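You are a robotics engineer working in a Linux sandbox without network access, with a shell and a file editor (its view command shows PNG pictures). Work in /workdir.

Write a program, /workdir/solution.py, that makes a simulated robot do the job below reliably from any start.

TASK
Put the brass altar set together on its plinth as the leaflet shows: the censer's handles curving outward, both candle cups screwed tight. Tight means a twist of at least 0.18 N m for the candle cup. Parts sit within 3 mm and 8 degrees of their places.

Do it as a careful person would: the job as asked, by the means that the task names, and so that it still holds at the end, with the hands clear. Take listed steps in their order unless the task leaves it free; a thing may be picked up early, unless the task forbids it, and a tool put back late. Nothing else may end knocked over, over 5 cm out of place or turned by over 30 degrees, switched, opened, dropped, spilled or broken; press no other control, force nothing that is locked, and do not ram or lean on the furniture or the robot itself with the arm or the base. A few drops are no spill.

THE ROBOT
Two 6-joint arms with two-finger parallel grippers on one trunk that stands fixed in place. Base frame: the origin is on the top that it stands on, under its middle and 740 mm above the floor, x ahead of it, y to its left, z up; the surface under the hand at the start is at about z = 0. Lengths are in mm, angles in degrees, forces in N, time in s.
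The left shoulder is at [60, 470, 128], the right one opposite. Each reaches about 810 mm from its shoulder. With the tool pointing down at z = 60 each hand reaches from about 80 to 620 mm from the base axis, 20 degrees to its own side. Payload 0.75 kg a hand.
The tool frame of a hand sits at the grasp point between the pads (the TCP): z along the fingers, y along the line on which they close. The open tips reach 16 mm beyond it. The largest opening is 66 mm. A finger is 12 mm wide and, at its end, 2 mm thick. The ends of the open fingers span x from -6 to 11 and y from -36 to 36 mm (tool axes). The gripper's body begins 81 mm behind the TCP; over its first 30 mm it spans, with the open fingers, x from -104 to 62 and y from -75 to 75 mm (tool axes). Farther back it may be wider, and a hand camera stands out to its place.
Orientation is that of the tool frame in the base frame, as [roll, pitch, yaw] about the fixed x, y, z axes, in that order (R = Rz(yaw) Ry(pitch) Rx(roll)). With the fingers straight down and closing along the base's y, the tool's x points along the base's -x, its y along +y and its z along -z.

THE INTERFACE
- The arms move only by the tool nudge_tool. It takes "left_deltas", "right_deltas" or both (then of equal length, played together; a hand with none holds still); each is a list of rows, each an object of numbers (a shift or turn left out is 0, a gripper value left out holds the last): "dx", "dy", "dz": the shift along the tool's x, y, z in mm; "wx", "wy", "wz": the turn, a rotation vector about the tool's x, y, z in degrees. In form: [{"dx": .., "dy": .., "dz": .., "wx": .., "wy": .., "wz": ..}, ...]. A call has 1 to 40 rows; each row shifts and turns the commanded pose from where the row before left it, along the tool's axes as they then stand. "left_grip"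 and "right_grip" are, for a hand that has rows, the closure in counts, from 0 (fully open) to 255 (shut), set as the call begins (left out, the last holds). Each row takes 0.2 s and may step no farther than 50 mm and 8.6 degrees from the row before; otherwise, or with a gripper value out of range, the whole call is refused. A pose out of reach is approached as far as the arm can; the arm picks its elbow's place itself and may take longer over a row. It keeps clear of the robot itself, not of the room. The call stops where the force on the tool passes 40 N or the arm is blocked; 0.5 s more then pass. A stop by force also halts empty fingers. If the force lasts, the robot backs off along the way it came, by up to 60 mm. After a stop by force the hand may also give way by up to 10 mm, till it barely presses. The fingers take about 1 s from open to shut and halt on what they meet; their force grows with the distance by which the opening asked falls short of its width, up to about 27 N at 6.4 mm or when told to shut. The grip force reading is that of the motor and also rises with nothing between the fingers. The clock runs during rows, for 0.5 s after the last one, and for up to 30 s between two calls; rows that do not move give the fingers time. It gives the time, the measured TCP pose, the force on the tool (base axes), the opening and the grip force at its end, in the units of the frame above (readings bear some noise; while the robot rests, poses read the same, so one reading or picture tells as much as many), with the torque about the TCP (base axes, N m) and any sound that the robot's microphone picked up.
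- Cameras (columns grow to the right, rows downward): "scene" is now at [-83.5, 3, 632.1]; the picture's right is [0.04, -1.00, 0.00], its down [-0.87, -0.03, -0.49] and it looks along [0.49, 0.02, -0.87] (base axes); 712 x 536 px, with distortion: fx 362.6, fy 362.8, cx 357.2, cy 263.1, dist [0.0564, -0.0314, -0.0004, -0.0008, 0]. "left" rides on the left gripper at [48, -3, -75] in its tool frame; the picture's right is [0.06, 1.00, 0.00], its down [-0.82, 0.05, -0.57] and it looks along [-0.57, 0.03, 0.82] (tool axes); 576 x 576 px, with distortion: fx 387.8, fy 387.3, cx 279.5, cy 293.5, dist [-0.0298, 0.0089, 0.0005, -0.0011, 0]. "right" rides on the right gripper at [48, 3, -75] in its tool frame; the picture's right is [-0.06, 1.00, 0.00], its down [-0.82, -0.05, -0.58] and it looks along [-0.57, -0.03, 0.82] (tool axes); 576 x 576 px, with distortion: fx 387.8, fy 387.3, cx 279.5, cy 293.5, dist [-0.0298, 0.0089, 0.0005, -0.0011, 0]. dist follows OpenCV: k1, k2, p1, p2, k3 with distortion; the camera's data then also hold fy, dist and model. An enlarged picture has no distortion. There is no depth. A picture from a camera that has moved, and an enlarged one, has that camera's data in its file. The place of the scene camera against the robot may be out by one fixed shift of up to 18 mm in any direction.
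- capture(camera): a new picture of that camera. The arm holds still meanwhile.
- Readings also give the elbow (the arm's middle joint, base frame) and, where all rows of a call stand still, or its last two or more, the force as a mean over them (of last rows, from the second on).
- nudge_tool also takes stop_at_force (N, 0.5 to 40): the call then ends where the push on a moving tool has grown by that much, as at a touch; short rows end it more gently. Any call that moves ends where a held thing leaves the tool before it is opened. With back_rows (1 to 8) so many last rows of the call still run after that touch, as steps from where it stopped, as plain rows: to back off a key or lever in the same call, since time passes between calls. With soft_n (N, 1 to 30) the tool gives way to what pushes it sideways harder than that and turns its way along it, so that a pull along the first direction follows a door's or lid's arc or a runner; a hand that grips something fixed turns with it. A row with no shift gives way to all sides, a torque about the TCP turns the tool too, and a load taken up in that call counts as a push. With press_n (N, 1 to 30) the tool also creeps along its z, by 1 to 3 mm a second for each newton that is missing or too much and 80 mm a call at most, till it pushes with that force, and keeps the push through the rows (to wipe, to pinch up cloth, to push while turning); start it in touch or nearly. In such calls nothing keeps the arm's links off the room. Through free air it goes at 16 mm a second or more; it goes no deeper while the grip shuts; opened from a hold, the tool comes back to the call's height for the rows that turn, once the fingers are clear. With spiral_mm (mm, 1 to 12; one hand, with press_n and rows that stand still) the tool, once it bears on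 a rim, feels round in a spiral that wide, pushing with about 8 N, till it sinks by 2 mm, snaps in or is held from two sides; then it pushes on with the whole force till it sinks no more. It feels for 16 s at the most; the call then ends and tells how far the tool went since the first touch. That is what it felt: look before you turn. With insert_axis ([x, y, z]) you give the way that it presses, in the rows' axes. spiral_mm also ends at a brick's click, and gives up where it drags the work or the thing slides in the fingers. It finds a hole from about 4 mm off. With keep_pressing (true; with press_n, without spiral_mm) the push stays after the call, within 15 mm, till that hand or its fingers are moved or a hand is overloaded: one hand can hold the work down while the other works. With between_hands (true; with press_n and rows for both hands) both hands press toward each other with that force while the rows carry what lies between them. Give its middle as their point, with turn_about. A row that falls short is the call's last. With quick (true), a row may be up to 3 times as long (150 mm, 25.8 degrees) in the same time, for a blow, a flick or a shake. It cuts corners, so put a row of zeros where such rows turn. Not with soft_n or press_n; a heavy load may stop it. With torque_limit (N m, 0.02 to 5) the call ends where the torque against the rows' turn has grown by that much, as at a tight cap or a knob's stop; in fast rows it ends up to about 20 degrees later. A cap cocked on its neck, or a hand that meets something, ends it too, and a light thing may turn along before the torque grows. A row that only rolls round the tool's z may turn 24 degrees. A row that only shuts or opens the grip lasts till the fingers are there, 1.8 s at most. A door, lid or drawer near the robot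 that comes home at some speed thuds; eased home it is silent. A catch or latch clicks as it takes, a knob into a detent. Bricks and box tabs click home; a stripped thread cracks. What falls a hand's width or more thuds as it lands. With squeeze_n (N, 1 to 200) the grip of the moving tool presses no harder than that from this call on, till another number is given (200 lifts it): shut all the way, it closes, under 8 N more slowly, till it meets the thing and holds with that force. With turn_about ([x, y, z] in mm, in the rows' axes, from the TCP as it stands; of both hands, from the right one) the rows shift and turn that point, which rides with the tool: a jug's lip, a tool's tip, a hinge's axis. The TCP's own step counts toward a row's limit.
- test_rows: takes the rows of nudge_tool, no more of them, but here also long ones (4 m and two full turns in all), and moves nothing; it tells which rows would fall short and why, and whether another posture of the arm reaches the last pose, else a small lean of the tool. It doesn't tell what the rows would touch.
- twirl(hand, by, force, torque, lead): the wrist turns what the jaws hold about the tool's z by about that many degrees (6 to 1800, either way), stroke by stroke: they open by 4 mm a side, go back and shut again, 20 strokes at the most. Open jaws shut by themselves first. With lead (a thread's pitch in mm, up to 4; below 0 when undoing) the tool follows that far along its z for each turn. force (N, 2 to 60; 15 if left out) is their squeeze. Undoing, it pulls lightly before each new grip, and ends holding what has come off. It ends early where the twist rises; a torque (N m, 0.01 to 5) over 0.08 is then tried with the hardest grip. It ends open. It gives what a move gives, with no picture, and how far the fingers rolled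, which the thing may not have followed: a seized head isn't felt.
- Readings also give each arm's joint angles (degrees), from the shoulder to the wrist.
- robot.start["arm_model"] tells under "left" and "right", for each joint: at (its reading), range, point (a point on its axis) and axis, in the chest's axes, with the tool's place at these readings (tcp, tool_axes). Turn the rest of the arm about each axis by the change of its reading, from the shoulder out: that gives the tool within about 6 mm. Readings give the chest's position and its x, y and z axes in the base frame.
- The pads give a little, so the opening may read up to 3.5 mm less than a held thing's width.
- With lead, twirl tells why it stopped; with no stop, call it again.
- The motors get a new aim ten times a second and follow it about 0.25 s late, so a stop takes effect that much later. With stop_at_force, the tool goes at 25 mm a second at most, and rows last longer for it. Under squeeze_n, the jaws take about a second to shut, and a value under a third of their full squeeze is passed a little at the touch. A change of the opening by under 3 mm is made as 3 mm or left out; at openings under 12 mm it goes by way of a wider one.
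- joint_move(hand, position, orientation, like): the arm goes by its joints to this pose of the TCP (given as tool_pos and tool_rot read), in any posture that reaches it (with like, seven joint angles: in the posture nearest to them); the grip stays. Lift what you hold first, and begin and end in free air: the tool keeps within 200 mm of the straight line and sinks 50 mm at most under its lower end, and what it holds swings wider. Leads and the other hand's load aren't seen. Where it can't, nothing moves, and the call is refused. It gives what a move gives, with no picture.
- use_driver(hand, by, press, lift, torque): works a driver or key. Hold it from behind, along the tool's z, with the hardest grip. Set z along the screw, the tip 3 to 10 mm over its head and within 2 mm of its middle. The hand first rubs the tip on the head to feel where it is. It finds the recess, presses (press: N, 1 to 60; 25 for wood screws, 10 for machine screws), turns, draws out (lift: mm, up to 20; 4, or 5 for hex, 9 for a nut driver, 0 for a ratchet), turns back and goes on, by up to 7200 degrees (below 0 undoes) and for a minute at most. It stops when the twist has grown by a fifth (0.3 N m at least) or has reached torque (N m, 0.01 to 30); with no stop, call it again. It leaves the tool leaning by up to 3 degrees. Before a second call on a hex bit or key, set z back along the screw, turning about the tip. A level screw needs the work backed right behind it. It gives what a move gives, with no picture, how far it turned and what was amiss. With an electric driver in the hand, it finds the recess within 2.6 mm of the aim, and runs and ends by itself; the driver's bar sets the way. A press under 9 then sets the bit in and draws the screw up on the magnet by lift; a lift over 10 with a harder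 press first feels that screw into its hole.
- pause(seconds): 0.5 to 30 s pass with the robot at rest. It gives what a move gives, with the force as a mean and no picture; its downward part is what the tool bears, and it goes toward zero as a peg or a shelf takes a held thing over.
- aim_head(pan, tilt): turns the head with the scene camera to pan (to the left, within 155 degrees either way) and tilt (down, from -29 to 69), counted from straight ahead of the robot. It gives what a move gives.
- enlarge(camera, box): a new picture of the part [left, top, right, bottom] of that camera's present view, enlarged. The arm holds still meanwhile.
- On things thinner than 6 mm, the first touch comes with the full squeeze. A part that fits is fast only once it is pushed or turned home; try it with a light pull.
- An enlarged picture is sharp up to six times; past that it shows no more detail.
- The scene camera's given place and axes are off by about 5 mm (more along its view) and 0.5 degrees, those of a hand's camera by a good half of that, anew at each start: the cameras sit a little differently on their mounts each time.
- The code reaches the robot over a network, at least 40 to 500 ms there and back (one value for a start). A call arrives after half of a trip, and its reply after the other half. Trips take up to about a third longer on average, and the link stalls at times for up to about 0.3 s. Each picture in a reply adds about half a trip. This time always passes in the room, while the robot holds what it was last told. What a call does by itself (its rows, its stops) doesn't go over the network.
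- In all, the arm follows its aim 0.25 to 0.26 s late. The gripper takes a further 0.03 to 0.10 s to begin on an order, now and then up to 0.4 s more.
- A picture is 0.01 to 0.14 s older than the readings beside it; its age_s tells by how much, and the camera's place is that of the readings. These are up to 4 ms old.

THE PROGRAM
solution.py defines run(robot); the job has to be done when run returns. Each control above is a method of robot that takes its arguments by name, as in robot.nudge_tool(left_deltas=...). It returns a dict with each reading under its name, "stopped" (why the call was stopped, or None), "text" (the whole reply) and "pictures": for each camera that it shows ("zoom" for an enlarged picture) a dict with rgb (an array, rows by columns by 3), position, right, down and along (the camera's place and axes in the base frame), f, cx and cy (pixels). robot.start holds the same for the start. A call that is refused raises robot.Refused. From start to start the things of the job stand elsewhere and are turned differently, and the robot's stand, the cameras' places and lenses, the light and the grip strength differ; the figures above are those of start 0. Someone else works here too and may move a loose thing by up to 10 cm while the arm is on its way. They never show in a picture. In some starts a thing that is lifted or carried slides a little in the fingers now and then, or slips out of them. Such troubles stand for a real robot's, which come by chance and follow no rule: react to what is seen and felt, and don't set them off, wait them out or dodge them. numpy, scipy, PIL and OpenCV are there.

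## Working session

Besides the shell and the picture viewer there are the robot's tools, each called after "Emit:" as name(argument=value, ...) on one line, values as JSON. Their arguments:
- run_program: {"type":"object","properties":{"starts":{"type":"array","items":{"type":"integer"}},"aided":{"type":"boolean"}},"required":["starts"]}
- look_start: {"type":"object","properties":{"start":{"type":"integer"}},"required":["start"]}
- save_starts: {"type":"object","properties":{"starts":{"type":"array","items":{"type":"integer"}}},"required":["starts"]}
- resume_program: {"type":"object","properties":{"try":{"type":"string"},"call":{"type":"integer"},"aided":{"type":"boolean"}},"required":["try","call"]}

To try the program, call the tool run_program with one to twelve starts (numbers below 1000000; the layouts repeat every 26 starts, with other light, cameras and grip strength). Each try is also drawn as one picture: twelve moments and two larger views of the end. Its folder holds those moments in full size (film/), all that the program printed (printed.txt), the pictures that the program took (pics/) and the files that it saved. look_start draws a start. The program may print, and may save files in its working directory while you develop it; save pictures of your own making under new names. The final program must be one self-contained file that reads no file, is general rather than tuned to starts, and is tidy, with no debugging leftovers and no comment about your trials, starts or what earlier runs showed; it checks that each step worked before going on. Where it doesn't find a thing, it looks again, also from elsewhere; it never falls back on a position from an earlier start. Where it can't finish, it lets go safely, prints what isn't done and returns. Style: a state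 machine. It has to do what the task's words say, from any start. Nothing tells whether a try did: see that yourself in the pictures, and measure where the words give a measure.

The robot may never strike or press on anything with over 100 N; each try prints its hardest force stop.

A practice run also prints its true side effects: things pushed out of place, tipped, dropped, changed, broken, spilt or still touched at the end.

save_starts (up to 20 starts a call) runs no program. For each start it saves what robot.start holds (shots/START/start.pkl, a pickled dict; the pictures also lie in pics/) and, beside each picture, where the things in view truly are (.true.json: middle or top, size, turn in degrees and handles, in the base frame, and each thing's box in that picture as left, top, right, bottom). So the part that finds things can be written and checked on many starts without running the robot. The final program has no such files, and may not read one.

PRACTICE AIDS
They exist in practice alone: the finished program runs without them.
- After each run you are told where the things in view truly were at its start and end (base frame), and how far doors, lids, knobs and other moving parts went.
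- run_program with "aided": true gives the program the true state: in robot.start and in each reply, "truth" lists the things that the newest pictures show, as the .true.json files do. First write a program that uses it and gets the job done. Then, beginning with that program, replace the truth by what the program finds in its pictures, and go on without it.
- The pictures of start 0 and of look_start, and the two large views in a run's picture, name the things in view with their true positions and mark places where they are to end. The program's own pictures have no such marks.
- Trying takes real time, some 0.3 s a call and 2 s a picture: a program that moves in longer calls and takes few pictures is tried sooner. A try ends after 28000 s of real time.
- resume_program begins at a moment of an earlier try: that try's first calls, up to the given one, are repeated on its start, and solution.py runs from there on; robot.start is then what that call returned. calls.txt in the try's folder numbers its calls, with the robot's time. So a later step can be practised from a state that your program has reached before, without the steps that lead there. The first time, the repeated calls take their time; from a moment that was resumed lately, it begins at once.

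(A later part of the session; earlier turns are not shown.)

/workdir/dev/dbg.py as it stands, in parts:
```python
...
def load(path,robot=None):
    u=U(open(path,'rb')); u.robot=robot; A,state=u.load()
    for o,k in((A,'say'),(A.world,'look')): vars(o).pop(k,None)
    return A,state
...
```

```bash
cd /workdir; cat src/f_*.py
```

```text
from e_world import *


# ---------------------------------------------------------------- room to move

HAND_CORNERS = HAND.vertices
FINGER_CORNERS = np.vstack([mesh.vertices for mesh in (FINGER_ENDS[0], FINGER_ROOTS[0])])


def height_of_hand(poses, opening):
    """How high the fingers and the gripper's body are above the table at tool poses."""
    up, fingers = poses[..., 2, :], FINGER_CORNERS + (0, opening / 2, 0)
    return [(up[..., :3] @ corners.T).min(-1) + up[..., 3]
            for corners in (np.vstack([fingers, fingers * (1, -1, 1)]), HAND_CORNERS)]


def home_of(arm):
    """Where an idle hand waits: out of the way, with its camera on the middle of the table."""
    y = arm.shoulder[1, 3]
    return shift(300, y, 280) @ spin("z", -78 * np.sign(y)) @ spin("y", 168)


class Room:
    """Tells how much room an arm has among everything else."""

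    def __init__(self, world, arm, ignoring=()):
        self.arm = arm
        ignoring = [arm.load, *arm.bodies[1:], *ignoring]
        points = np.vstack([apply(body.world, body.mesh.cloud) for body in world.bodies if body not in ignoring])
        self.points = points[points[:, 2] > 1.5]
        self.tree = KDTree(self.points, balanced_tree=False)

    def near(self, T, middle, radius):
        found = self.tree.query_ball_point(apply(T, middle), radius, return_sorted=False)
        return apply(inverse(T), self.points[found])

    def at(self, T, closed, opened):
        """The room, up to 30 mm, of the fingers between two openings and of the rest of the arm."""
        fingers, hand = height_of_hand(T, opened)
        fingers = min(fingers, finger_distances(self.near(T, (0, 0, -30), 100), closed, opened).min(initial=30))
        hand = min(hand, hand_distances(self.near(T, (-20, 0, -125), 135)).min(initial=30))
        forearm = apply(self.arm.linkage.poses(self.arm.solve(T))[1], np.linspace((0, 0, 0), (0, 0, FOREARM + 20), 9))
        return fingers, min(hand, self.tree.query(forearm, distance_upper_bound=90)[0].min() - 50)

    def in_transit(self, T):
        """The least room of the fingers as they are, the arm and what it holds."""
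        fingers, hand = self.at(T, self.arm.opening, self.arm.opening)
        room, load = min(fingers, hand - 5), self.arm.load
        if load:
            points = apply(T @ load.T, load.mesh.sparse)
            room = min(room, points[:, 2].min(), self.tree.query(points, distance_upper_bound=32)[0].min() - 2)
        return room

    def penalty(self, poses, width):
        """The cost of how near the hand comes to things at the poses, as it opens or closes on the width."""
        fingers, hand = np.min([self.at(T, width, opening_for(width)) for T in poses], axis=0)
        return np.inf if fingers < 0.8 or hand < 7 else max(0, 1.5 - fingers / 4) ** 2 + max(0, 2 - hand / 12) ** 2

    def raised(self, T, height):
        """Readings for the pose lifted to a height, drawn in or pushed out as far as the arm needs."""
        T = shift(z=max(height - T[2, 3], 0)) @ T
        outward = unit((T[:3, 3] - self.arm.shoulder[:3, 3]) * (1, 1, 0))
        options = self.arm.solve(pose(p=np.outer([0, -20, 20, -40, 40, -70, -110], outward)) @ T)
        return options[np.argmax(np.isfinite(strain(options)))]

    def way(self, start, goal, margin=22.0):
        """The readings at the corners of the lowest clear way between two tool poses, or None."""
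        ends = self.arm.solve(np.array([start, goal]))
        rooms = [self.in_transit(T) - 1.5 for T in (start, goal)]
        low, high = sorted((start[2, 3], goal[2, 3]))
        for height in [low, *(high + rise for rise in (0, 30, 60, 100, 150, 210))]:
            corners = [ends[0], *(self.raised(T, height) for T in (start, goal) if T[2, 3] < height - 1), ends[1]]
            if np.isinf(strain(np.array(corners[1:-1] or [JOINT_LIMITS.mean(0)]))).any():
                continue
            poses = self.arm.linkage.poses(self.arm.sweep(corners, 12, ease=False))[2]
            needed = np.minimum(margin, np.minimum(*(room + 0.25 * gap(poses, T)[0] for room, T in zip(rooms, (start, goal)))))
            order = np.argsort(np.arange(len(poses)) % 5, kind="stable")
            if all(self.in_transit(poses[k]) >= needed[k] for k in order):
                return corners
        return None


# ---------------------------------------------------------------- choosing grasps

TAKE, SEAT, SET_DOWN, OFFER, RECEIVE = "take", "seat", "set down", "offer", "receive"
HOVER = 12.0
Move = namedtuple("Move", "action arm subject part_pose tool_pose width")


def standoff(mesh, grasp):
    """How far the open hand stays back from a grasp so as to be clear of the part and see it."""
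    return float(np.clip(FINGERTIP + 14 - apply(inverse(grasp), mesh.vertices)[:, 2].min(), 45, 95))


def free_spots(world, part, count=10):
    """Places on the table, between the arms, that leave room for a part and a hand."""
    bodies = [body for body in world.things + [CAMERA_POLE] if body is not part]
    tree = KDTree(np.vstack([apply(body.world, body.mesh.cloud)[:, :2] for body in bodies]))
    grid = np.mgrid[100:480:15, -330:331:15].reshape(2, -1).T.astype(float)
    room = tree.query(grid)[0] - np.linalg.norm(part.mesh.high[:2])
    merit = np.where(room > 28, np.minimum(room, 70) - np.abs(grid[:, 1]) / 8 - np.abs(grid[:, 0] - 230) / 10, -np.inf)
    spots = []
    while len(spots) < count and np.isfinite(merit.max()):
        spots.append(grid[merit.argmax()])
        merit[np.linalg.norm(grid - spots[-1], axis=1) < 90] = -np.inf
    return np.reshape(spots, (-1, 2))


class Route:
    """The cheapest chain of moves that brings one of some parts to one of some places.

    It is a shortest path in a graph whose nodes are holds and resting poses. An edge's cost is at first
    hopeful; the room that the hand has is only measured for the edges of the best chain so far."""

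    GOAL, START = 0, 1

    def __init__(self, world, parts, places, shunned=()):
        self.world, self.parts, self.kind, self.shunned = world, parts, parts[0].kind, shunned
        self.grasps, self.nodes, self.batches, self.rooms = self.kind.grasps, 2, [], {}
        holder = next((arm for arm in world.arms if arm.load is parts[0]), None)
        if holder:
            held = inverse(parts[0].T)
            like = self.nearest_grasp(held)
            self.grasps = Grasps(*(np.r_[known, [new]] for known, new in zip(self.grasps, (
                self.turn @ held, self.grasps.widths[like], 0))))
        every = np.arange(len(self.grasps.poses))
        self.holds = {arm: self.new_nodes(len(every)) for arm in world.arms}
        if holder:
            self.holds[holder][-1] = self.START
        for arm, holds in self.holds.items():
            for part in [] if holder else parts:
                self.link(TAKE, arm, part, part.world @ self.kind.copies[:, None], every, self.START, holds)
            for name in places:
                self.link(SEAT, arm, name, world.seat(name) @ self.kind.copies[:, None], every, holds, self.GOAL)
        self.cost, self.moves = self.search()
        if self.cost > 4:
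            self.link_regrasps(every)
            self.link_handovers(like if holder else None)
            self.cost, self.moves = self.search()

    def nearest_grasp(self, held):
        """The listed grasp most like the one that the hand has; the part's symmetry may turn it."""
        distance, angle = gap(self.kind.copies[:, None] @ held, self.grasps.poses)
        turn, like = np.unravel_index(np.argmin(distance + angle), angle.shape)
        self.turn = self.kind.copies[turn]
        return like

    def new_nodes(self, count):
        self.nodes += count
        return np.arange(self.nodes - count, self.nodes)

    def link(self, action, arm, subject, part_poses, grasps, sources, targets, extra=0.0):
        """Adds an edge for each pose of the part and grasp that the arm can reach; tells which those are."""
        tools = part_poses @ self.grasps.poses[grasps]
        shape = tools.shape[:-2]
        chosen = tools[..., 2, 2] < (0.35 if action in (OFFER, RECEIVE) else -0.3)
        if action in (TAKE, RECEIVE):
            chosen &= grasps < len(self.kind.grasps.poses)
        tools, part_poses = tools[chosen], np.broadcast_to(part_poses, shape + (4, 4))[chosen]
        grasps, sources, targets, extra = (np.broadcast_to(v, shape)[chosen] for v in (grasps, sources, targets, extra))
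        rise = PLACES[subject].depth + HOVER if action == SEAT else 25
        costs = np.max([strain(arm.solve(T)) for T in (tools, tools @ shift(z=-50), shift(z=rise) @ tools)], axis=0)
        lean = angle_between(tools[:, :3, 2], -UP)
        costs = costs + 0.3 + extra + (lean / (120 if action in (OFFER, RECEIVE) else 45)) ** 2
        costs += (action in (TAKE, RECEIVE)) * self.grasps.costs[grasps]
        fingers, hand = height_of_hand(tools, opening_for(self.grasps.widths.max()))
        costs[(fingers < -5) | (hand < 7)] = np.inf
        for shunned in self.shunned:
            if shunned.action == action and shunned.arm is arm:
                distance, angle = gap(tools, shunned.tool_pose)
                costs += 2.0 * ((distance < 25) & (angle < 25))
        kept = np.isfinite(costs)
        self.batches.append(dict(action=action, arm=arm, subject=subject, part_poses=part_poses[kept],
                                 grasps=grasps[kept], sources=sources[kept], targets=targets[kept],
                                 costs=costs[kept], judged=set()))
        chosen[chosen] = kept
        return chosen

    def link_regrasps(self, every):
        """Edges that set the part down on the table and take it again."""
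        rests = np.array([spin("z", yaw) @ rest for rest in self.kind.steady
                          for yaw in range(0, 360 // len(self.kind.copies) if rest[2, 2] > 0.99 else 360, 30)])
        spots = free_spots(self.world, self.parts[0])
        poses = (shift(spots[:, :1], spots[:, 1:]) @ rests).reshape(-1, 1, 1, 4, 4) @ self.kind.copies[:, None]
        level = np.abs((poses @ self.grasps.poses)[..., 2, 1]) < 0.2
        station, turn, grasps = np.nonzero(level)
        nodes, poses = self.new_nodes(len(poses))[station], poses[station, turn, 0]
        for arm, holds in self.holds.items():
            self.link(SET_DOWN, arm, None, poses, grasps, holds[grasps], nodes, 2.0)
            self.link(TAKE, arm, None, poses, grasps, nodes, holds[grasps])

    def link_handovers(self, like):
        """Edges that pass the part from hand to hand."""
        if self.kind.handovers is None:
            return
        gives, takes, turns, costs = self.kind.handovers
        if like is not None:
            pairs = np.r_[np.arange(len(gives)), np.flatnonzero(gives == like)]
            gives = np.r_[gives, np.full(len(pairs) - len(gives), len(self.grasps.poses) - 1)]
            takes, turns, costs = takes[pairs], turns[pairs], costs[pairs]
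        poses = np.array([pose(p=point) @ spin("z", yaw) @ spin("x", tilt) @ spin("y", nod)
                          for point in ((190, 0, 170), (200, 0, 240)) for yaw in range(0, 360, 30)
                          for tilt in (-60, -30, 0, 30, 60) for nod in (-45, 0, 45)])
        offers, pair_offer = np.unique(gives, return_inverse=True)
        for giver, taker in itertools.permutations(self.world.arms):
            nodes = self.new_nodes(len(poses) * len(offers)).reshape(len(poses), -1)
            possible = self.link(OFFER, giver, None, poses[:, None], offers, self.holds[giver][offers], nodes, 2.5)
            station, pair = np.nonzero(possible[:, pair_offer])
            self.link(RECEIVE, taker, None, poses[station] @ turns[pair], takes[pair],
                      nodes[station, pair_offer[pair]], self.holds[taker][takes[pair]], costs[pair])

    def move(self, batch, k):
        T, grasp = batch["part_poses"][k], batch["grasps"][k]
        return Move(batch["action"], batch["arm"], batch["subject"], T, T @ self.grasps.poses[grasp], self.grasps.widths[grasp])

    def penalty(self, move):
        """What the nearness of other things adds to a move's cost."""
        moved = move.subject if move.action == TAKE and move.subject else self.parts[0] if len(self.parts) == 1 else None
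        if (move.arm, moved) not in self.rooms:
            others = [body for arm in self.world.arms if arm is not move.arm for body in arm.bodies[1:]]
            self.rooms[move.arm, moved] = Room(self.world, move.arm, [moved] + others)
        poses = [move.tool_pose @ shift(z=-back) for back in (0, 20, 45)]
        if move.action == SEAT:
            poses.append(shift(z=PLACES[move.subject].depth / 2 + HOVER) @ move.tool_pose)
        return self.rooms[move.arm, moved].penalty(poses, move.width)

    def search(self):
        """The cost and the moves of the best chain whose edges have all been judged."""
        sources, targets, costs = (np.concatenate([b[key] for b in self.batches]) for key in ("sources", "targets", "costs"))
        firsts = np.cumsum([0] + [len(batch["costs"]) for batch in self.batches])
        order = np.argsort(sources, kind="stable")
        nodes, starts = np.unique(sources[order], return_index=True)
        leaving = dict(zip(nodes, np.split(order, starts[1:])))
        for _ in range(1500 if len(order) else 0):
            to_go = np.full(self.nodes, np.inf)
            to_go[self.GOAL] = 0
            ranked_costs, ranked_targets = costs[order], targets[order]
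            for _ in range(6):
                to_go[nodes] = np.minimum.reduceat(ranked_costs + to_go[ranked_targets], starts)
            if np.isinf(to_go[self.START]):
                break
            chain, node = [], self.START
            while node != self.GOAL:
                edge = leaving[node][np.argmin(costs[leaving[node]] + to_go[targets[leaving[node]]])]
                number = np.searchsorted(firsts, edge, side="right") - 1
                chain.append((edge, self.batches[number], edge - firsts[number]))
                node = targets[edge]
            hopeful = [(edge, batch, k) for edge, batch, k in chain if k not in batch["judged"]]
            for edge, batch, k in hopeful:
                batch["judged"].add(k)
                costs[edge] = batch["costs"][k] = costs[edge] + self.penalty(self.move(batch, k))
            if sum(costs[edge] for edge, _, _ in chain) < to_go[self.START] + 0.15:
                return to_go[self.START], [self.move(batch, k) for _, batch, k in chain]
        return np.inf, []
```

```bash
cd /workdir; cat src/g_*.py; cat dev/dbg.py dev/ed.py dev/lint.py; cat solution.py
```

```text
from f_planner import *


# ---------------------------------------------------------------- the job

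HELD_SIGMA = (2.5, 0.5, 2.5, 1.5, 4.0, 3.0)
RELEASED_SIGMA = (1.0, 1.0, 2.0, 1.5, 1.5, 2.0)
RATTLE_SIGMA = (0.25, 0.25, 0.1, 0.2, 0.2, 0.4)
NUDGE_SIGMA = (0.4, 0.4, 0.0, 0.0, 0.0, 0.1)


def nearest_copy(kind, wanted, present):
    """The pose that looks like the wanted one and takes the least turn from the present one."""
    if kind.round:
        return pose(swing(present[:3, 2], wanted[:3, 2]) @ present[:3, :3], wanted[:3, 3])
    copies = wanted @ kind.copies
    return copies[np.argmin(gap(copies, present)[1])]


class Assembly:
    """The state machine: each state is a method that returns the next one."""

    def __init__(self, robot):
        self.robot, self.world = robot, World(robot)
        self.moves, self.shunned = [], []
        self.arm = self.part = None
        self.attempts = 0

    def run(self, state=None):
        state = state or self.begin
        while state:
            self.say(state.__name__)
            state = state()

    def say(self, text):
        print(text)

    # ------------------------------------------------------------ helpers

    def travel(self, arm, goal):
        room = Room(self.world, arm)
        ways = [room.way(arm.pose, goal)]
        if ways[0] is None:
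            ways = [room.way(arm.pose, home_of(arm)), room.way(home_of(arm), goal)]
        if None in ways:
            raise Trouble(f"no clear way for the {arm.side} arm")
        legs = [arm.sweep(leg, 30) for corners in ways for leg in zip(corners, corners[1:])]
        arm.follow(np.vstack(legs), still=2)

    def park(self, *arms):
        for arm in arms:
            if gap(arm.pose, home_of(arm))[0] > 60:
                self.travel(arm, home_of(arm))

    def other(self, arm):
        return self.world.arms[arm is self.world.arms[0]]

    def viewpoint(self, arm, target, distance, lean, roll):
        """The tool pose from which the hand's camera sees a point a little above the fingers."""
        T = spin("z", heading(target - arm.shoulder[:3, 3])) @ spin("y", 180 - lean) @ spin("z", roll)
        return pose(p=target - apply(T @ arm.camera.T, distance * unit((0, -0.15, 1)))) @ T

    def open_places(self):
        kind = next(place.kind for name, place in PLACES.items() if name not in self.world.seated)
        return [name for name, place in PLACES.items() if place.kind is kind and name not in self.world.seated]

    def hold(self, arm, part):
        self.arm, self.part, arm.load = arm, part, part
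        self.world.attach(part, arm.tool, part.world, HELD_SIGMA, arm.pose @ pose(p=PINCH))

    def tool_for(self, wanted):
        """The tool pose that gives the held part a pose."""
        return nearest_copy(self.part.kind, wanted, self.part.world) @ inverse(self.part.T)

    # ------------------------------------------------------------ states

    def begin(self):
        for arm in self.world.arms:
            arm.regain()
            arm.follow(arm.sweep([arm.joints, *arm.line(arm.pose, home_of(arm), 100)], 30), still=2)
        self.robot.aim_head(pan=8, tilt=58)
        self.world.survey(self.world.overview())
        return self.calibrate

    def calibrate(self):
        world = self.world
        for arm in world.arms:
            for opening in (20, FULL_OPENING):
                arm.grip(opening)
                world.look([arm.camera.view()], arm.fingers[:2], 20)
            target = world.plinth.middle + (0, np.sign(arm.shoulder[1, 3]) * 60, 0)
            for distance, lean, roll in ((430, 5, 0), (370, 10, 50), (330, 0, -50)):
                goals = [self.viewpoint(arm, target, distance, lean + more, roll) for more in (0, 10, 20)]
                self.travel(arm, min(goals, key=lambda T: strain(arm.solve(T))))
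                world.look([arm.camera.view()], [world.plinth] + world.loose())
            self.park(arm)
        return self.choose

    def choose(self):
        if len(self.world.seated) == len(PLACES):
            return None
        places = self.open_places()
        parts = self.world.loose(PLACES[places[0]].kind)
        self.moves = Route(self.world, parts, places, self.shunned).moves
        return self.reach

    def reach(self):
        move = self.moves[0]
        self.arm, self.part = arm, part = move.arm, move.subject
        grasp = inverse(part.world) @ move.tool_pose
        self.park(self.other(arm))
        self.travel(arm, move.tool_pose @ shift(z=-standoff(part.mesh, grasp)))
        arm.grip(opening_for(move.width))
        self.world.belief.loosen(part, (2, 2, 0, 0, 0, 3), pose(p=part.middle))
        if part not in self.world.look([arm.camera.view()], [part]):
            raise Trouble("part not there")
        self.moves[0] = move._replace(tool_pose=part.world @ grasp)
        return self.grasp

    def grasp(self):
        arm, part, move = self.arm, self.part, self.moves[0]
        arm.glide(move.tool_pose @ shift(z=FINGERTIP - standoff(part.mesh, inverse(part.world) @ move.tool_pose)), 6)
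        arm.glide(move.tool_pose, 5)
        arm.settle(move.tool_pose, tolerance=0.8, tries=3)
        arm.grip(0)
        if not -4.5 < arm.opening - move.width < 2:
            raise Trouble("grasp missed")
        self.hold(arm, part)
        arm.glide(shift(z=25) @ arm.pose, 6)
        if part not in self.world.look([arm.camera.view()], [part]):
            raise Trouble("part not in hand")
        return self.decide

    def decide(self):
        self.moves = Route(self.world, [self.part], self.open_places(), self.shunned).moves
        return {SEAT: self.carry, SET_DOWN: self.set_down, OFFER: self.hand_over}[self.moves[0].action]

    def set_down(self):
        arm, part, move = self.arm, self.part, self.moves[0]
        self.travel(arm, shift(z=25) @ move.tool_pose)
        self.world.belief.loosen(part, np.multiply(HELD_SIGMA, 0.5))
        self.world.look([arm.camera.view()], [part])
        self.lower(lambda height: self.tool_for(shift(z=height) @ move.part_pose), 8)
        arm.grip(opening_for(move.width))
        arm.load = None
        self.world.attach(part, None, self.tool_for(move.part_pose) @ part.T, np.add(ON_THE_TABLE, (2, 2, 0, 0, 0, 4)), pose(p=part.middle))
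        arm.glide(arm.pose @ shift(z=-50), 6)
        return self.choose

    def hand_over(self):
        giver, taker, part = self.arm, self.moves[1].arm, self.part
        offer, receive = self.moves[:2]
        grasp = inverse(offer.part_pose) @ receive.tool_pose
        self.travel(giver, offer.tool_pose)
        self.world.belief.loosen(part, np.multiply(HELD_SIGMA, 0.5))
        self.world.look([giver.camera.view()], [part])
        taker.grip(opening_for(receive.width))
        self.travel(taker, part.world @ grasp @ shift(z=-50))
        self.world.look([taker.camera.view()], [part])
        taker.glide(part.world @ grasp, 5)
        taker.settle(part.world @ grasp, tolerance=0.7, tries=4)
        taker.grip(0)
        if not -4.5 < taker.opening - receive.width < 2:
            raise Trouble("handover missed")
        giver.grip(opening_for(offer.width))
        giver.load = None
        self.hold(taker, part)
        giver.glide(giver.pose @ shift(z=-50), 6)
        self.park(giver)
        self.world.look([taker.camera.view()], [part])
        return self.decide

    def look_at_seat(self, name, part, height):
        """Looks from three sides at a part near a place, and tells how far it is from its seat."""
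        world = self.world
        for thing in [world.plinth, *world.seated.values()]:
            world.belief.loosen(thing, RATTLE_SIGMA if thing.parent else NUDGE_SIGMA)
        point = world.seat(name)[:3, 3] + UP * (height + min(part.mesh.middle[2], 20) / 2)
        radius = max(part.mesh.radius + 15, 60)
        views = [self.arm.camera.view()] + [c.closeup(point, radius) for c in (world.eye, self.other(self.arm).camera)]
        seen = world.look(views, dict.fromkeys([part, world.plinth, *world.seated.values()]))
        if part not in seen:
            raise Trouble(f"the {part.kind.name} is not where it should be")
        return self.offset(name, part)

    def offset(self, name, part):
        """The shift and the turn of a part from its seat."""
        return to_twist(inverse(nearest_copy(part.kind, self.world.seat(name), part.world)) @ part.world)

    def tool_over(self, name, height):
        """The tool pose that holds the part at a height over its seat, a little aside if the middle keeps failing."""
        aside = 0.55 * np.sqrt(max(self.attempts - 1, 0)) * np.exp(2.4j * self.attempts)
        return self.tool_for(self.world.seat(name) @ shift(aside.real, aside.imag, height))

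    def carry(self):
        move = self.moves[0]
        self.travel(self.arm, shift(z=PLACES[move.subject].depth + HOVER) @ move.tool_pose)
        self.world.belief.loosen(self.part, HELD_SIGMA)
        self.attempts = 0
        return self.align

    def align(self):
        name = self.moves[0].subject
        depth = PLACES[name].depth
        for _ in range(5):
            self.world.belief.loosen(self.part, np.multiply(HELD_SIGMA, 0.2))
            before = self.offset(name, self.part)
            after = self.look_at_seat(name, self.part, before[2])
            near = after[2] < depth + 9 and np.abs(after - before).max() < 1.5
            self.arm.settle(self.tool_over(name, depth + (3.5 if near else 6)), self.part.T[:3, 3], 0.4 if near else 1.0)
            if near:
                return self.insert
        raise Trouble(f"the {self.part.kind.name} does not keep still")

    def lower(self, tool_at, depth):
        """Lowers the held part until it gets no further; tool_at gives the tool's pose for a height of the part."""
        arm, stalls = self.arm, 0
        height = (arm.pose - tool_at(0))[2, 3]
        while stalls < 2 and height > 0.8:
            step = 10 if 12 < height < depth - 8 and not stalls else 4
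            arm.glide(tool_at(max(height - step, -0.5 - stalls)), 2.5, free=False)
            last, height = height, (arm.pose - tool_at(0))[2, 3]
            stalls = stalls + 1 if last - height < 0.5 else 0

    def insert(self):
        name = self.moves[0].subject
        depth = PLACES[name].depth
        self.lower(partial(self.tool_over, name), depth)
        self.world.belief.loosen(self.part, np.multiply(HELD_SIGMA, 0.4))
        height = self.look_at_seat(name, self.part, self.offset(name, self.part)[2])[2]
        self.attempts += 1
        if height < min(depth - 3.5, 2.5) or height < depth - 4 and self.attempts > 2:
            return self.release
        if self.attempts > 12:
            raise Trouble(f"the {self.part.kind.name} does not go in")
        if height < depth - 4:
            self.arm.glide(self.tool_over(name, height + 1.5), free=False)
            return self.insert
        self.arm.glide(shift(z=depth + 5 - height) @ self.arm.pose, free=False)
        return self.align

    def release(self):
        world, arm, part, move = self.world, self.arm, self.part, self.moves[0]
        name = move.subject
        arm.grip(opening_for(move.width))
        arm.load = None
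        world.attach(part, world.bearer(name), nearest_copy(part.kind, world.seat(name), part.world), RELEASED_SIGMA)
        arm.glide(arm.pose @ shift(z=-standoff(part.mesh, inverse(part.world) @ arm.pose)), 6)
        offset = self.look_at_seat(name, part, 0)
        world.seated[name] = part
        return self.choose


def run(robot):
    Assembly(robot).run()
"""Runs the machine with a record of each look (overlay pictures in dbg/), snapshots and resumption."""
from u import *
import os,traceback,glob
import g_machine as G
from g_machine import *
from log import Recorder
def short(k): return k.name.split()[-1]
KINDS=PARTS+[PLINTH,BLOCK,LEAFLET]
SHARED={**{'k'+k.name:k for k in KINDS},**{'m'+k.name:k.mesh for k in KINDS},'hand':HAND,'base':ARM_BASE,'up':UPPER_LINK,'fore':FORE_LINK,'pole':CAMERA_POLE,'polem':CAMERA_POLE.mesh,
  **{'f%d'%i:m for i,m in enumerate(FINGER_ENDS+FINGER_ROOTS)}}
IDS={id(v):k for k,v in SHARED.items()}
class P(pickle.Pickler):
    def persistent_id(s,o):
        if isinstance(o,Recorder): return 'robot'
        if isinstance(o,(Fit,View)) or type(o).__name__ in('function','method'): return 'none'
        if isinstance(o,np.ndarray) and o.ndim==3 and o.shape[0]>400 and o.dtype==np.uint8: return 'img%d,%d'%o.shape[:2]
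        return IDS.get(id(o))
class U(pickle.Unpickler):
    robot=None
    def persistent_load(s,k):
        if k.startswith('img'): return np.zeros(tuple(map(int,k[3:].split(',')))+(3,),np.uint8)
        return s.robot if k=='robot' else None if k=='none' else SHARED[k]
def load(path,robot=None):
    u=U(open(path,'rb')); u.robot=robot; A,state=u.load()
    for o,k in((A,'say'),(A.world,'look')): vars(o).pop(k,None)
    return A,state
def name(b): return short(b.kind) if hasattr(b,'kind') else 'finger'
def mkview(frame,png,focal,centre):
    v=View.__new__(View); v.rgb=cv2.imdecode(np.frombuffer(png,np.uint8),1).astype(np.float32); v.focal,v.centre,v.frame=focal,centre,frame; v.size=np.array(v.rgb.shape[1::-1]); return v
def prior(run,n=None):
    f=run if n is None else sorted(glob.glob(f'/workdir/runs/{run}*'))[0]+'/see/%03d.prior'%n
    w,views,watched,a=U(open(f,'rb')).load(); vars(w).pop('look',None)
    return w,[mkview(*v) for v in views],watched,a
def f1(v): return '['+' '.join('%.1f'%x for x in np.ravel(v))+']'
_seat=Assembly.look_at_seat
def seat_logged(s,*a,**k):
    o=_seat(s,*a,**k); print('      offset',f1(o)); return o
Assembly.look_at_seat=seat_logged
_glide=Arm.glide
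def glide_logged(s,goal,pace=4.,free=True,**k):
    a=s.pose; _glide(s,goal,pace,free,**k); p=s.load.T[:3,3] if s.load else PINCH
    if not free: print('      push',f1(apply(goal,p)-apply(a,p)),'miss',f1(apply(s.pose,p)-apply(goal,p)),'F',f1(s.reply[s.side+'_force']))
Arm.glide=glide_logged
def instrument(robot,limit=None,snap=None):
    for d in('dbg','snap','see'): os.makedirs(d,exist_ok=True)
    robot=Recorder(robot); base=0; state=None
    if snap:
        A,state=load(snap,robot); base=int(os.path.basename(snap)[:4])
    else: A=Assembly(robot)
    w=A.world; count=[0]; t0=time.time(); look=w.look
    def logged(views,watched,*a,**k):
        watched=list(watched); count[0]+=1
        P(open(f'see/{count[0]:03d}.prior','wb')).dump((w,[(v.frame,cv2.imencode('.png',v.rgb.clip(0,255).round().astype(np.uint8))[1].tobytes(),v.focal,v.centre) for v in views],watched,a))
        t=time.time(); ok=look(views,watched,*a,**k); f=getattr(w,'fit',None)
        txt=' '.join(f"{name(b)}:"+'/'.join('%d'%(100*f.agreement(b,v)[0]) if f.agreement(b,v)[1] else '-' for v in views) for b in ok)
        bad=[name(b) for b in watched if b not in ok and any(v.shows(b) for v in views)]
        print(f"   look {count[0]} s{f.surprise if f else 0:.1f} {txt}",('NOT '+' '.join(bad)) if bad else '')
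        for i,v in enumerate(views):
            cv2.imwrite(f'dbg/{count[0]:03d}_{i}.jpg',draw(v,w.bodies,[b for b in watched if v.shows(b)])[...,::-1],[1,93])
        pickle.dump([[(IDS[id(b.mesh)],inverse(v.frame.world)@b.world,b in ok) for b in w.bodies] for v in views],open(f'see/{count[0]:03d}.post','wb'))
        return ok
    w.look=logged
    def say(t):
        if not hasattr(A,t): print(t); return
        extra=''
        if t in('reach','carry','set_down','hand_over') and A.moves:
            extra=' '.join(f"{m.action[:4]}:{m.arm.side[0]}{angle_between(m.tool_pose[:3,2],-UP):.0f}" for m in A.moves)+' '+str(A.moves[-1].subject)
        n=base+len(robot.log)
        print(f"[{n} {robot.clock:.0f}s {time.time()-t0:.0f}r] {t} {extra}",flush=True)
        P(open(f'snap/{n:04d}_{t}.pkl','wb')).dump((A,t))
        for e in robot.log[:-3]: e[2].pop('pictures',None)
        if limit and t=='choose' and len(w.seated)>=limit: raise SystemExit
    A.say=say
    return A,robot,state
def run(robot,limit=None,snap=None,hook=None,quiet=False):
    if quiet: out=sys.stdout; sys.stdout=open('trace.txt','w')
    A,robot,state=instrument(robot,limit,glob.glob('/workdir/runs/'+snap)[0] if snap else None)
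    try:
        if hook: state=hook(A) or state
        A.run(getattr(A,state)) if state else A.run()
    except SystemExit: pass
    except Exception: traceback.print_exc(file=sys.stdout,limit=-4)
    pickle.dump([(n,k,{x:y for x,y in r.items() if x!='pictures'}) for n,k,r in robot.log],open('log.pkl','wb'))
    if quiet:
        sys.stdout.close(); sys.stdout=out
        for l in open('trace.txt').readlines()[-quiet:]: print(l.rstrip()[:160])
def sub(f,*pairs):
    f='/workdir/'+f if '/' in f else __import__('glob').glob('/workdir/src/'+f+'_*.py')[0]
    s=open(f).read()
    for a,b in zip(pairs[::2],pairs[1::2]):
        assert s.count(a)==1,(f,a,s.count(a))
        s=s.replace(a,b)
    open(f,'w').write(s)
def between(f,a,b,new):
    f='/workdir/'+f if '/' in f else __import__('glob').glob('/workdir/src/'+f+'_*.py')[0]
    s=open(f).read(); assert s.count(a)==1,(a,s.count(a)); i=s.index(a); j=s.index(b,i) if b else len(s)
    open(f,'w').write(s[:i]+new+s[j:])
"""Finds undefined globals and attributes that are never set."""
import sys,ast,glob,builtins,re
src=''.join(re.sub(r'^from [a-z]_\w+ import \*\n','',open(f).read(),flags=re.M) for f in sorted(glob.glob('/workdir/src/*.py')))
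t=ast.parse(src); defined=set(dir(builtins)); attrs=set()
for n in ast.walk(t):
    if isinstance(n,(ast.FunctionDef,ast.ClassDef)): defined.add(n.name); attrs.add(n.name)
    elif isinstance(n,ast.arg): defined.add(n.arg)
    elif isinstance(n,ast.Name) and isinstance(n.ctx,ast.Store): defined.add(n.id); attrs.add(n.id)
    elif isinstance(n,ast.alias): defined.add((n.asname or n.name))
    elif isinstance(n,ast.ExceptHandler) and n.name: defined.add(n.name)
    elif isinstance(n,ast.Attribute) and isinstance(n.ctx,ast.Store): attrs.add(n.attr)
used={n.id for n in ast.walk(t) if isinstance(n,ast.Name) and isinstance(n.ctx,ast.Load)}|{n.attr for n in ast.walk(t) if isinstance(n,ast.Attribute) and isinstance(n.ctx,ast.Load)}
print('undefined',{n.id for n in ast.walk(t) if isinstance(n,ast.Name)}-defined)
own=lambda v:isinstance(v,ast.Name) and v.id in('self','world','arm','giver','taker','part','view','thing') or isinstance(v,ast.Attribute) and v.attr in('world','arm','belief','part','kind','mesh') and not(v.attr=='world' and not(isinstance(v.value,ast.Name) and v.value.id=='self'))
print('no attr',{n.attr for n in ast.walk(t) if isinstance(n,ast.Attribute) and own(n.value)}-attrs)
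print('unused',[n.name for n in ast.walk(t) if isinstance(n,(ast.FunctionDef,ast.ClassDef)) and n.name not in used and n.name[0]!='_'],[x.id for n in t.body if isinstance(n,ast.Assign) for x in ast.walk(n) if isinstance(x,ast.Name) and isinstance(x.ctx,ast.Store) and x.id not in used])
print('long',[l[:40] for l in src.split('\n') if len(l)>125] if len(sys.argv)>1 else '')
from dbg import *
R=type('R',(),dict(start=shot(0)[0])); Assembly(R)
import sys; sys.path.insert(0,'/workdir/dev')
import dbg
from dbg import *
def hook(A):
    w=A.world; arm=A.arm; cup=A.part; name=A.moves[0].subject; r=A.robot
    S=w.seat(name); T0=arm.pose.copy(); g=inverse(S)@T0; a0=[0]
    def at(a,dz=0): return S@spin('z',-a)@shift(z=dz)@g
    def turn(a,dz=0,**k):
        n=int(abs(a-a0[0])/7)+1
        arm.follow(arm.solve(np.array([at(x,dz) for x in np.linspace(a0[0],a,n+1)[1:]])),**k); a0[0]=a
    def rep(pic=True):
        y=''
        if pic:
            r.capture(camera='left'); c=[t for t in r.truth if t['name']=='candle cup' and t['centre'][2]>100]; p=[t for t in r.truth if t['name']=='altar plinth']
            y=[(t['yaw'],t['centre'][2]) for t in c+p]
        tq=np.array(arm.reply['left_torque'])
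        print(a0[0],'j6 %.1f'%arm.joints[5],'tz %.2f'%(tq@arm.pose[:3,2]),'F',f1(arm.reply['left_force']),'op',arm.opening,y,arm.reply.get('sound',''),[k for k in arm.reply if 'sound' in k or 'hear' in k] or '')
    print(f1(arm.joints)); turn(-130)
    for k in range(4):
        arm.grip(0); rep(); turn(140,-1-k*.7); rep(); arm.grip(42); turn(-130,-k*.7)
    A.say('release')
    arm.grip(0); rep(); high=0
    for k in range(2):
        for a in range(-115,150,15):
            turn(a,-3); rep(); high+=abs(np.array(arm.reply['left_torque'])@arm.pose[:3,2])>.2
            if high>5: break
        arm.grip(42); rep()
        if high>5: break
        turn(-130,-2.5); arm.grip(0)
    raise SystemExit
def run(robot): dbg.run(robot,snap='015*/snap/0558_release.pkl',hook=hook,quiet=60)
```

```bash
cd /workdir; tail -32 runs/016*/trace.txt | cut -c1-110; cat dev/u.py dev/log.py dev/t22.py | cut -c1-200; python - <<'E'
import pickle
L=pickle.load(open('/workdir/runs/014_start0/log.pkl','rb'))
for i,(n,k,r) in enumerate(L):
    for s in('left','right'):
        if k.get(s+'_grip')==255: print(s[0],r[s+'_opening'],r[s+'_grasp_force'],end='; ')
print(L[5][2].keys())
E
```

```text
35 j6 28.0 tz -0.04 F [13.9 -9.0 2.1] op 26.1 [(63.0, 142.0), (-90.0, 15.0)]  
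50 j6 42.6 tz -0.08 F [12.8 -8.0 2.9] op 26.1 [(48.0, 142.0), (-90.0, 15.0)]  
65 j6 58.0 tz -0.07 F [10.2 -7.3 0.5] op 26.1 [(33.0, 142.0), (-90.0, 15.0)]  
80 j6 72.7 tz -0.02 F [9.7 -5.5 -0.4] op 26.1 [(18.0, 141.0), (-90.0, 15.0)]  
95 j6 87.6 tz -0.05 F [13.0 -7.5 0.8] op 26.1 [(4.0, 141.0), (-90.0, 15.0)]  
110 j6 102.8 tz -0.01 F [7.7 -6.4 -0.3] op 26.1 [(-12.0, 141.0), (-90.0, 15.0)]  
125 j6 118.1 tz -0.06 F [13.1 -9.1 3.6] op 26.1 [(-27.0, 141.0), (-90.0, 15.0)]  
140 j6 132.9 tz -0.07 F [9.5 -7.7 -0.3] op 26.1 [(-41.0, 141.0), (-90.0, 15.0)]  
140 j6 133.2 tz 0.01 F [6.0 -6.3 -1.5] op 42.1 [(-41.0, 140.0), (-90.0, 15.0)]  
-115 j6 -121.3 tz -0.08 F [-8.8 7.4 -0.9] op 25.0 [(-56.0, 141.0), (-90.0, 15.0)]  
-100 j6 -106.3 tz -0.10 F [-7.5 7.9 0.1] op 25.0 [(-71.0, 140.0), (-90.0, 15.0)]  
-85 j6 -91.6 tz -0.06 F [-7.3 6.1 0.1] op 25.0 [(-86.0, 141.0), (-90.0, 15.0)]  
-70 j6 -76.3 tz -0.09 F [-8.7 6.3 0.4] op 25.0 [(-102.0, 141.0), (-90.0, 15.0)]  
-55 j6 -61.3 tz -0.02 F [-8.9 7.7 -0.2] op 25.0 [(-117.0, 141.0), (-90.0, 15.0)]  
-40 j6 -46.4 tz -0.03 F [-7.2 5.2 0.4] op 25.0 [(-132.0, 141.0), (-90.0, 15.0)]  
-25 j6 -31.9 tz -0.15 F [-9.7 6.4 -0.4] op 25.0 [(-147.0, 141.0), (-90.0, 15.0)]  
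-10 j6 -17.4 tz -0.25 F [-4.8 3.0 -0.3] op 25.0 [(-161.0, 141.0), (-90.0, 15.0)]  
5 j6 -2.7 tz -0.35 F [3.5 -3.2 6.8] op 25.4 [(-169.0, 141.0), (-90.0, 15.0)]  
20 j6 12.7 tz -0.09 F [13.3 -9.7 3.7] op 21.8 [(-169.0, 143.0), (-90.0, 15.0)]  
Traceback (most recent call last):
  File "solution.py", line 25, in hook
    turn(a,-3); rep(); high+=abs(np.array(arm.reply['left_torque'])@arm.pose[:3,2])>.2
    ~~~~^^^^^^
  File "solution.py", line 10, in turn
    arm.follow(arm.solve(np.array([at(x,dz) for x in np.linspace(a0[0],a,n+1)[1:]])),**k); a0[0]=a
    ~~~~~~~~~~^^^^^^^^^^^^^^^^^^^^^^^^^^^^^^^^^^^^^^^^^^^^^^^^^^^^^^^^^^^^^^^^^^^^^^^^^^^
  File "/workdir/src/d_arm.py", line 173, in follow
    self.call("nudge_tool", **{self.side + "_deltas": rows[first:first + 40]}, **options)
    ~~~~~~~~~^^^^^^^^^^^^^^^^^^^^^^^^^^^^^^^^^^^^^^^^^^^^^^^^^^^^^^^^^^^^^^^^^^^^^^^^^^^^
  File "/workdir/src/d_arm.py", line 143, in call
    raise Trouble(f"the {self.side} arm was stopped: {self.reply['stopped']}")
d_arm.Trouble: the left arm was stopped: stopped in row 3 (left hand): the held thing left the tool; the comma
import sys; sys.path.insert(0,'/workdir/src')
from c_vision import *
import pickle,json,time
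np.set_printoptions(precision=2,suppress=True,linewidth=200)
BY={**{k.name:k for k in PARTS},'altar plinth':PLINTH,'handle block':BLOCK,'altar set leaflet':LEAFLET}
MESH={n:k.mesh for n,k in BY.items()}
def truth_pose(o):
    m=MESH[o['name']]; R=spin('z',o['yaw'])
    if o['name']=='candle cup' and o.get('tilt',0)>20: R=spin('z',o['yaw']+180)@spin('y',o['tilt'])
    if o['name']=='censer handle': R=R@spin('x',90)
    return pose(R[:3,:3],np.array(o['centre'])-R[:3,:3]@m.middle)
def shot(n): return pickle.load(open(f'/workdir/shots/{n}/start.pkl','rb')),json.load(open(f'/workdir/shots/{n}/pics/000_scene.true.json'))['things']
def sheet(ims,name,cols=4,size=500,aspect=1.0):
    rows=(len(ims)+cols-1)//cols; h=int(size*aspect); W=np.zeros((rows*h,cols*size,3),np.uint8)
    for j,im in enumerate(ims):
        f=min(size/im.shape[1],h/im.shape[0]); im=cv2.resize(im,None,fx=f,fy=f,interpolation=cv2.INTER_AREA if f<1 else cv2.INTER_CUBIC)[:h,:size]
        if im.ndim==2: im=np.dstack([im]*3)
        W[(j//cols)*h:(j//cols)*h+im.shape[0],(j%cols)*size:(j%cols)*size+im.shape[1]]=im
    cv2.imwrite(name,W[...,::-1])
def draw(view,bodies,watched=None,scale=1):
    im=cv2.resize(view.rgb.clip(0,255).astype(np.uint8),None,fx=scale,fy=scale,interpolation=cv2.INTER_CUBIC)
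    for b in watched or bodies:
        p,n,o=edge_samples(view,b,bodies,3.0/scale)
        for u,k in zip(view.project(apply(b.world,p)),o):
            x,y=np.round((u+.5)*scale-.5).astype(int); im[y:y+1+(scale>1),x:x+1+(scale>1)]=(255,0,255) if k else (0,255,255)
    return im
"""A robot wrapper that records every picture, and a replayer."""
import pickle,sys,time
class Recorder:
    def __init__(s,robot): s._r=robot; s.start=robot.start; s.Refused=robot.Refused; s.log=[]; s.truth=robot.start.get('truth'); s.clock=0
    def __getattr__(s,name):
        f=getattr(s._r,name)
        def g(**k):
            r=f(**k); s.log.append((name,k,r)); s.clock=r.get('clock',s.clock)
            if r.get('truth'): s.truth=r['truth']
            return r
        return g
    def dump(s,name='log.pkl'): pickle.dump((s.start,s.log),open(name,'wb'))
from t20 import *
from f_planner import *
def true_world(n):
    s,truth=shot(n); r=Fake.__new__(Fake); r.start=s; w=World(r)
    for a in w.arms:
        a.linkage.turn(a.solve(home_of(a))); a.links[1].T,a.links[2].T,_=a.linkage.poses(a.joints)
    for o in truth:
        T=truth_pose(o)
        if 'leaf' in o['name']: T=T@spin('z',180)
        w.things.append(Thing(BY[o['name']],T))
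    return w
def show(m): return f"{m.action[:4]}:{m.arm.side[0]}{angle_between(m.tool_pose[:3,2],-UP):.0f}"
if __name__=='__main__':
  for n in map(int,sys.argv[1:]):
    w=true_world(n); out=[]
    while len(w.seated)<13:
        kind=[p.kind for nm,p in PLACES.items() if nm not in w.seated][0]
        places=[nm for nm,p in PLACES.items() if nm not in w.seated and p.kind is kind]
        t=time.time(); R=Route(w,w.loose(kind),places)
        out.append(f"{kind.name[-4:]} {R.cost:.1f} {time.time()-t:.0f}s "+' '.join(map(show,R.moves)))
        part,name=(R.moves[0].subject,R.moves[-1].subject) if R.moves else (w.loose(kind)[0],places[0])
        w.attach(part,w.bearer(name),w.seat(name),[.3]*6); w.seated[name]=part
    print(n,' | '.join(out))
l 5.3 26.8; r 5.3 26.8; l 35.8 27.5; l 55.6 27.3; l 18.2 26.8; r 11.1 26.5; l 11.2 26.9; r 11.1 27.0; l 11.3 26.5; l 22.6 26.1; r 22.6 27.2; l 55.4 26.9; r 55.8 26.7; l 25.6 26.8; dict_keys(['stopped', 'text', 'taken'])
```

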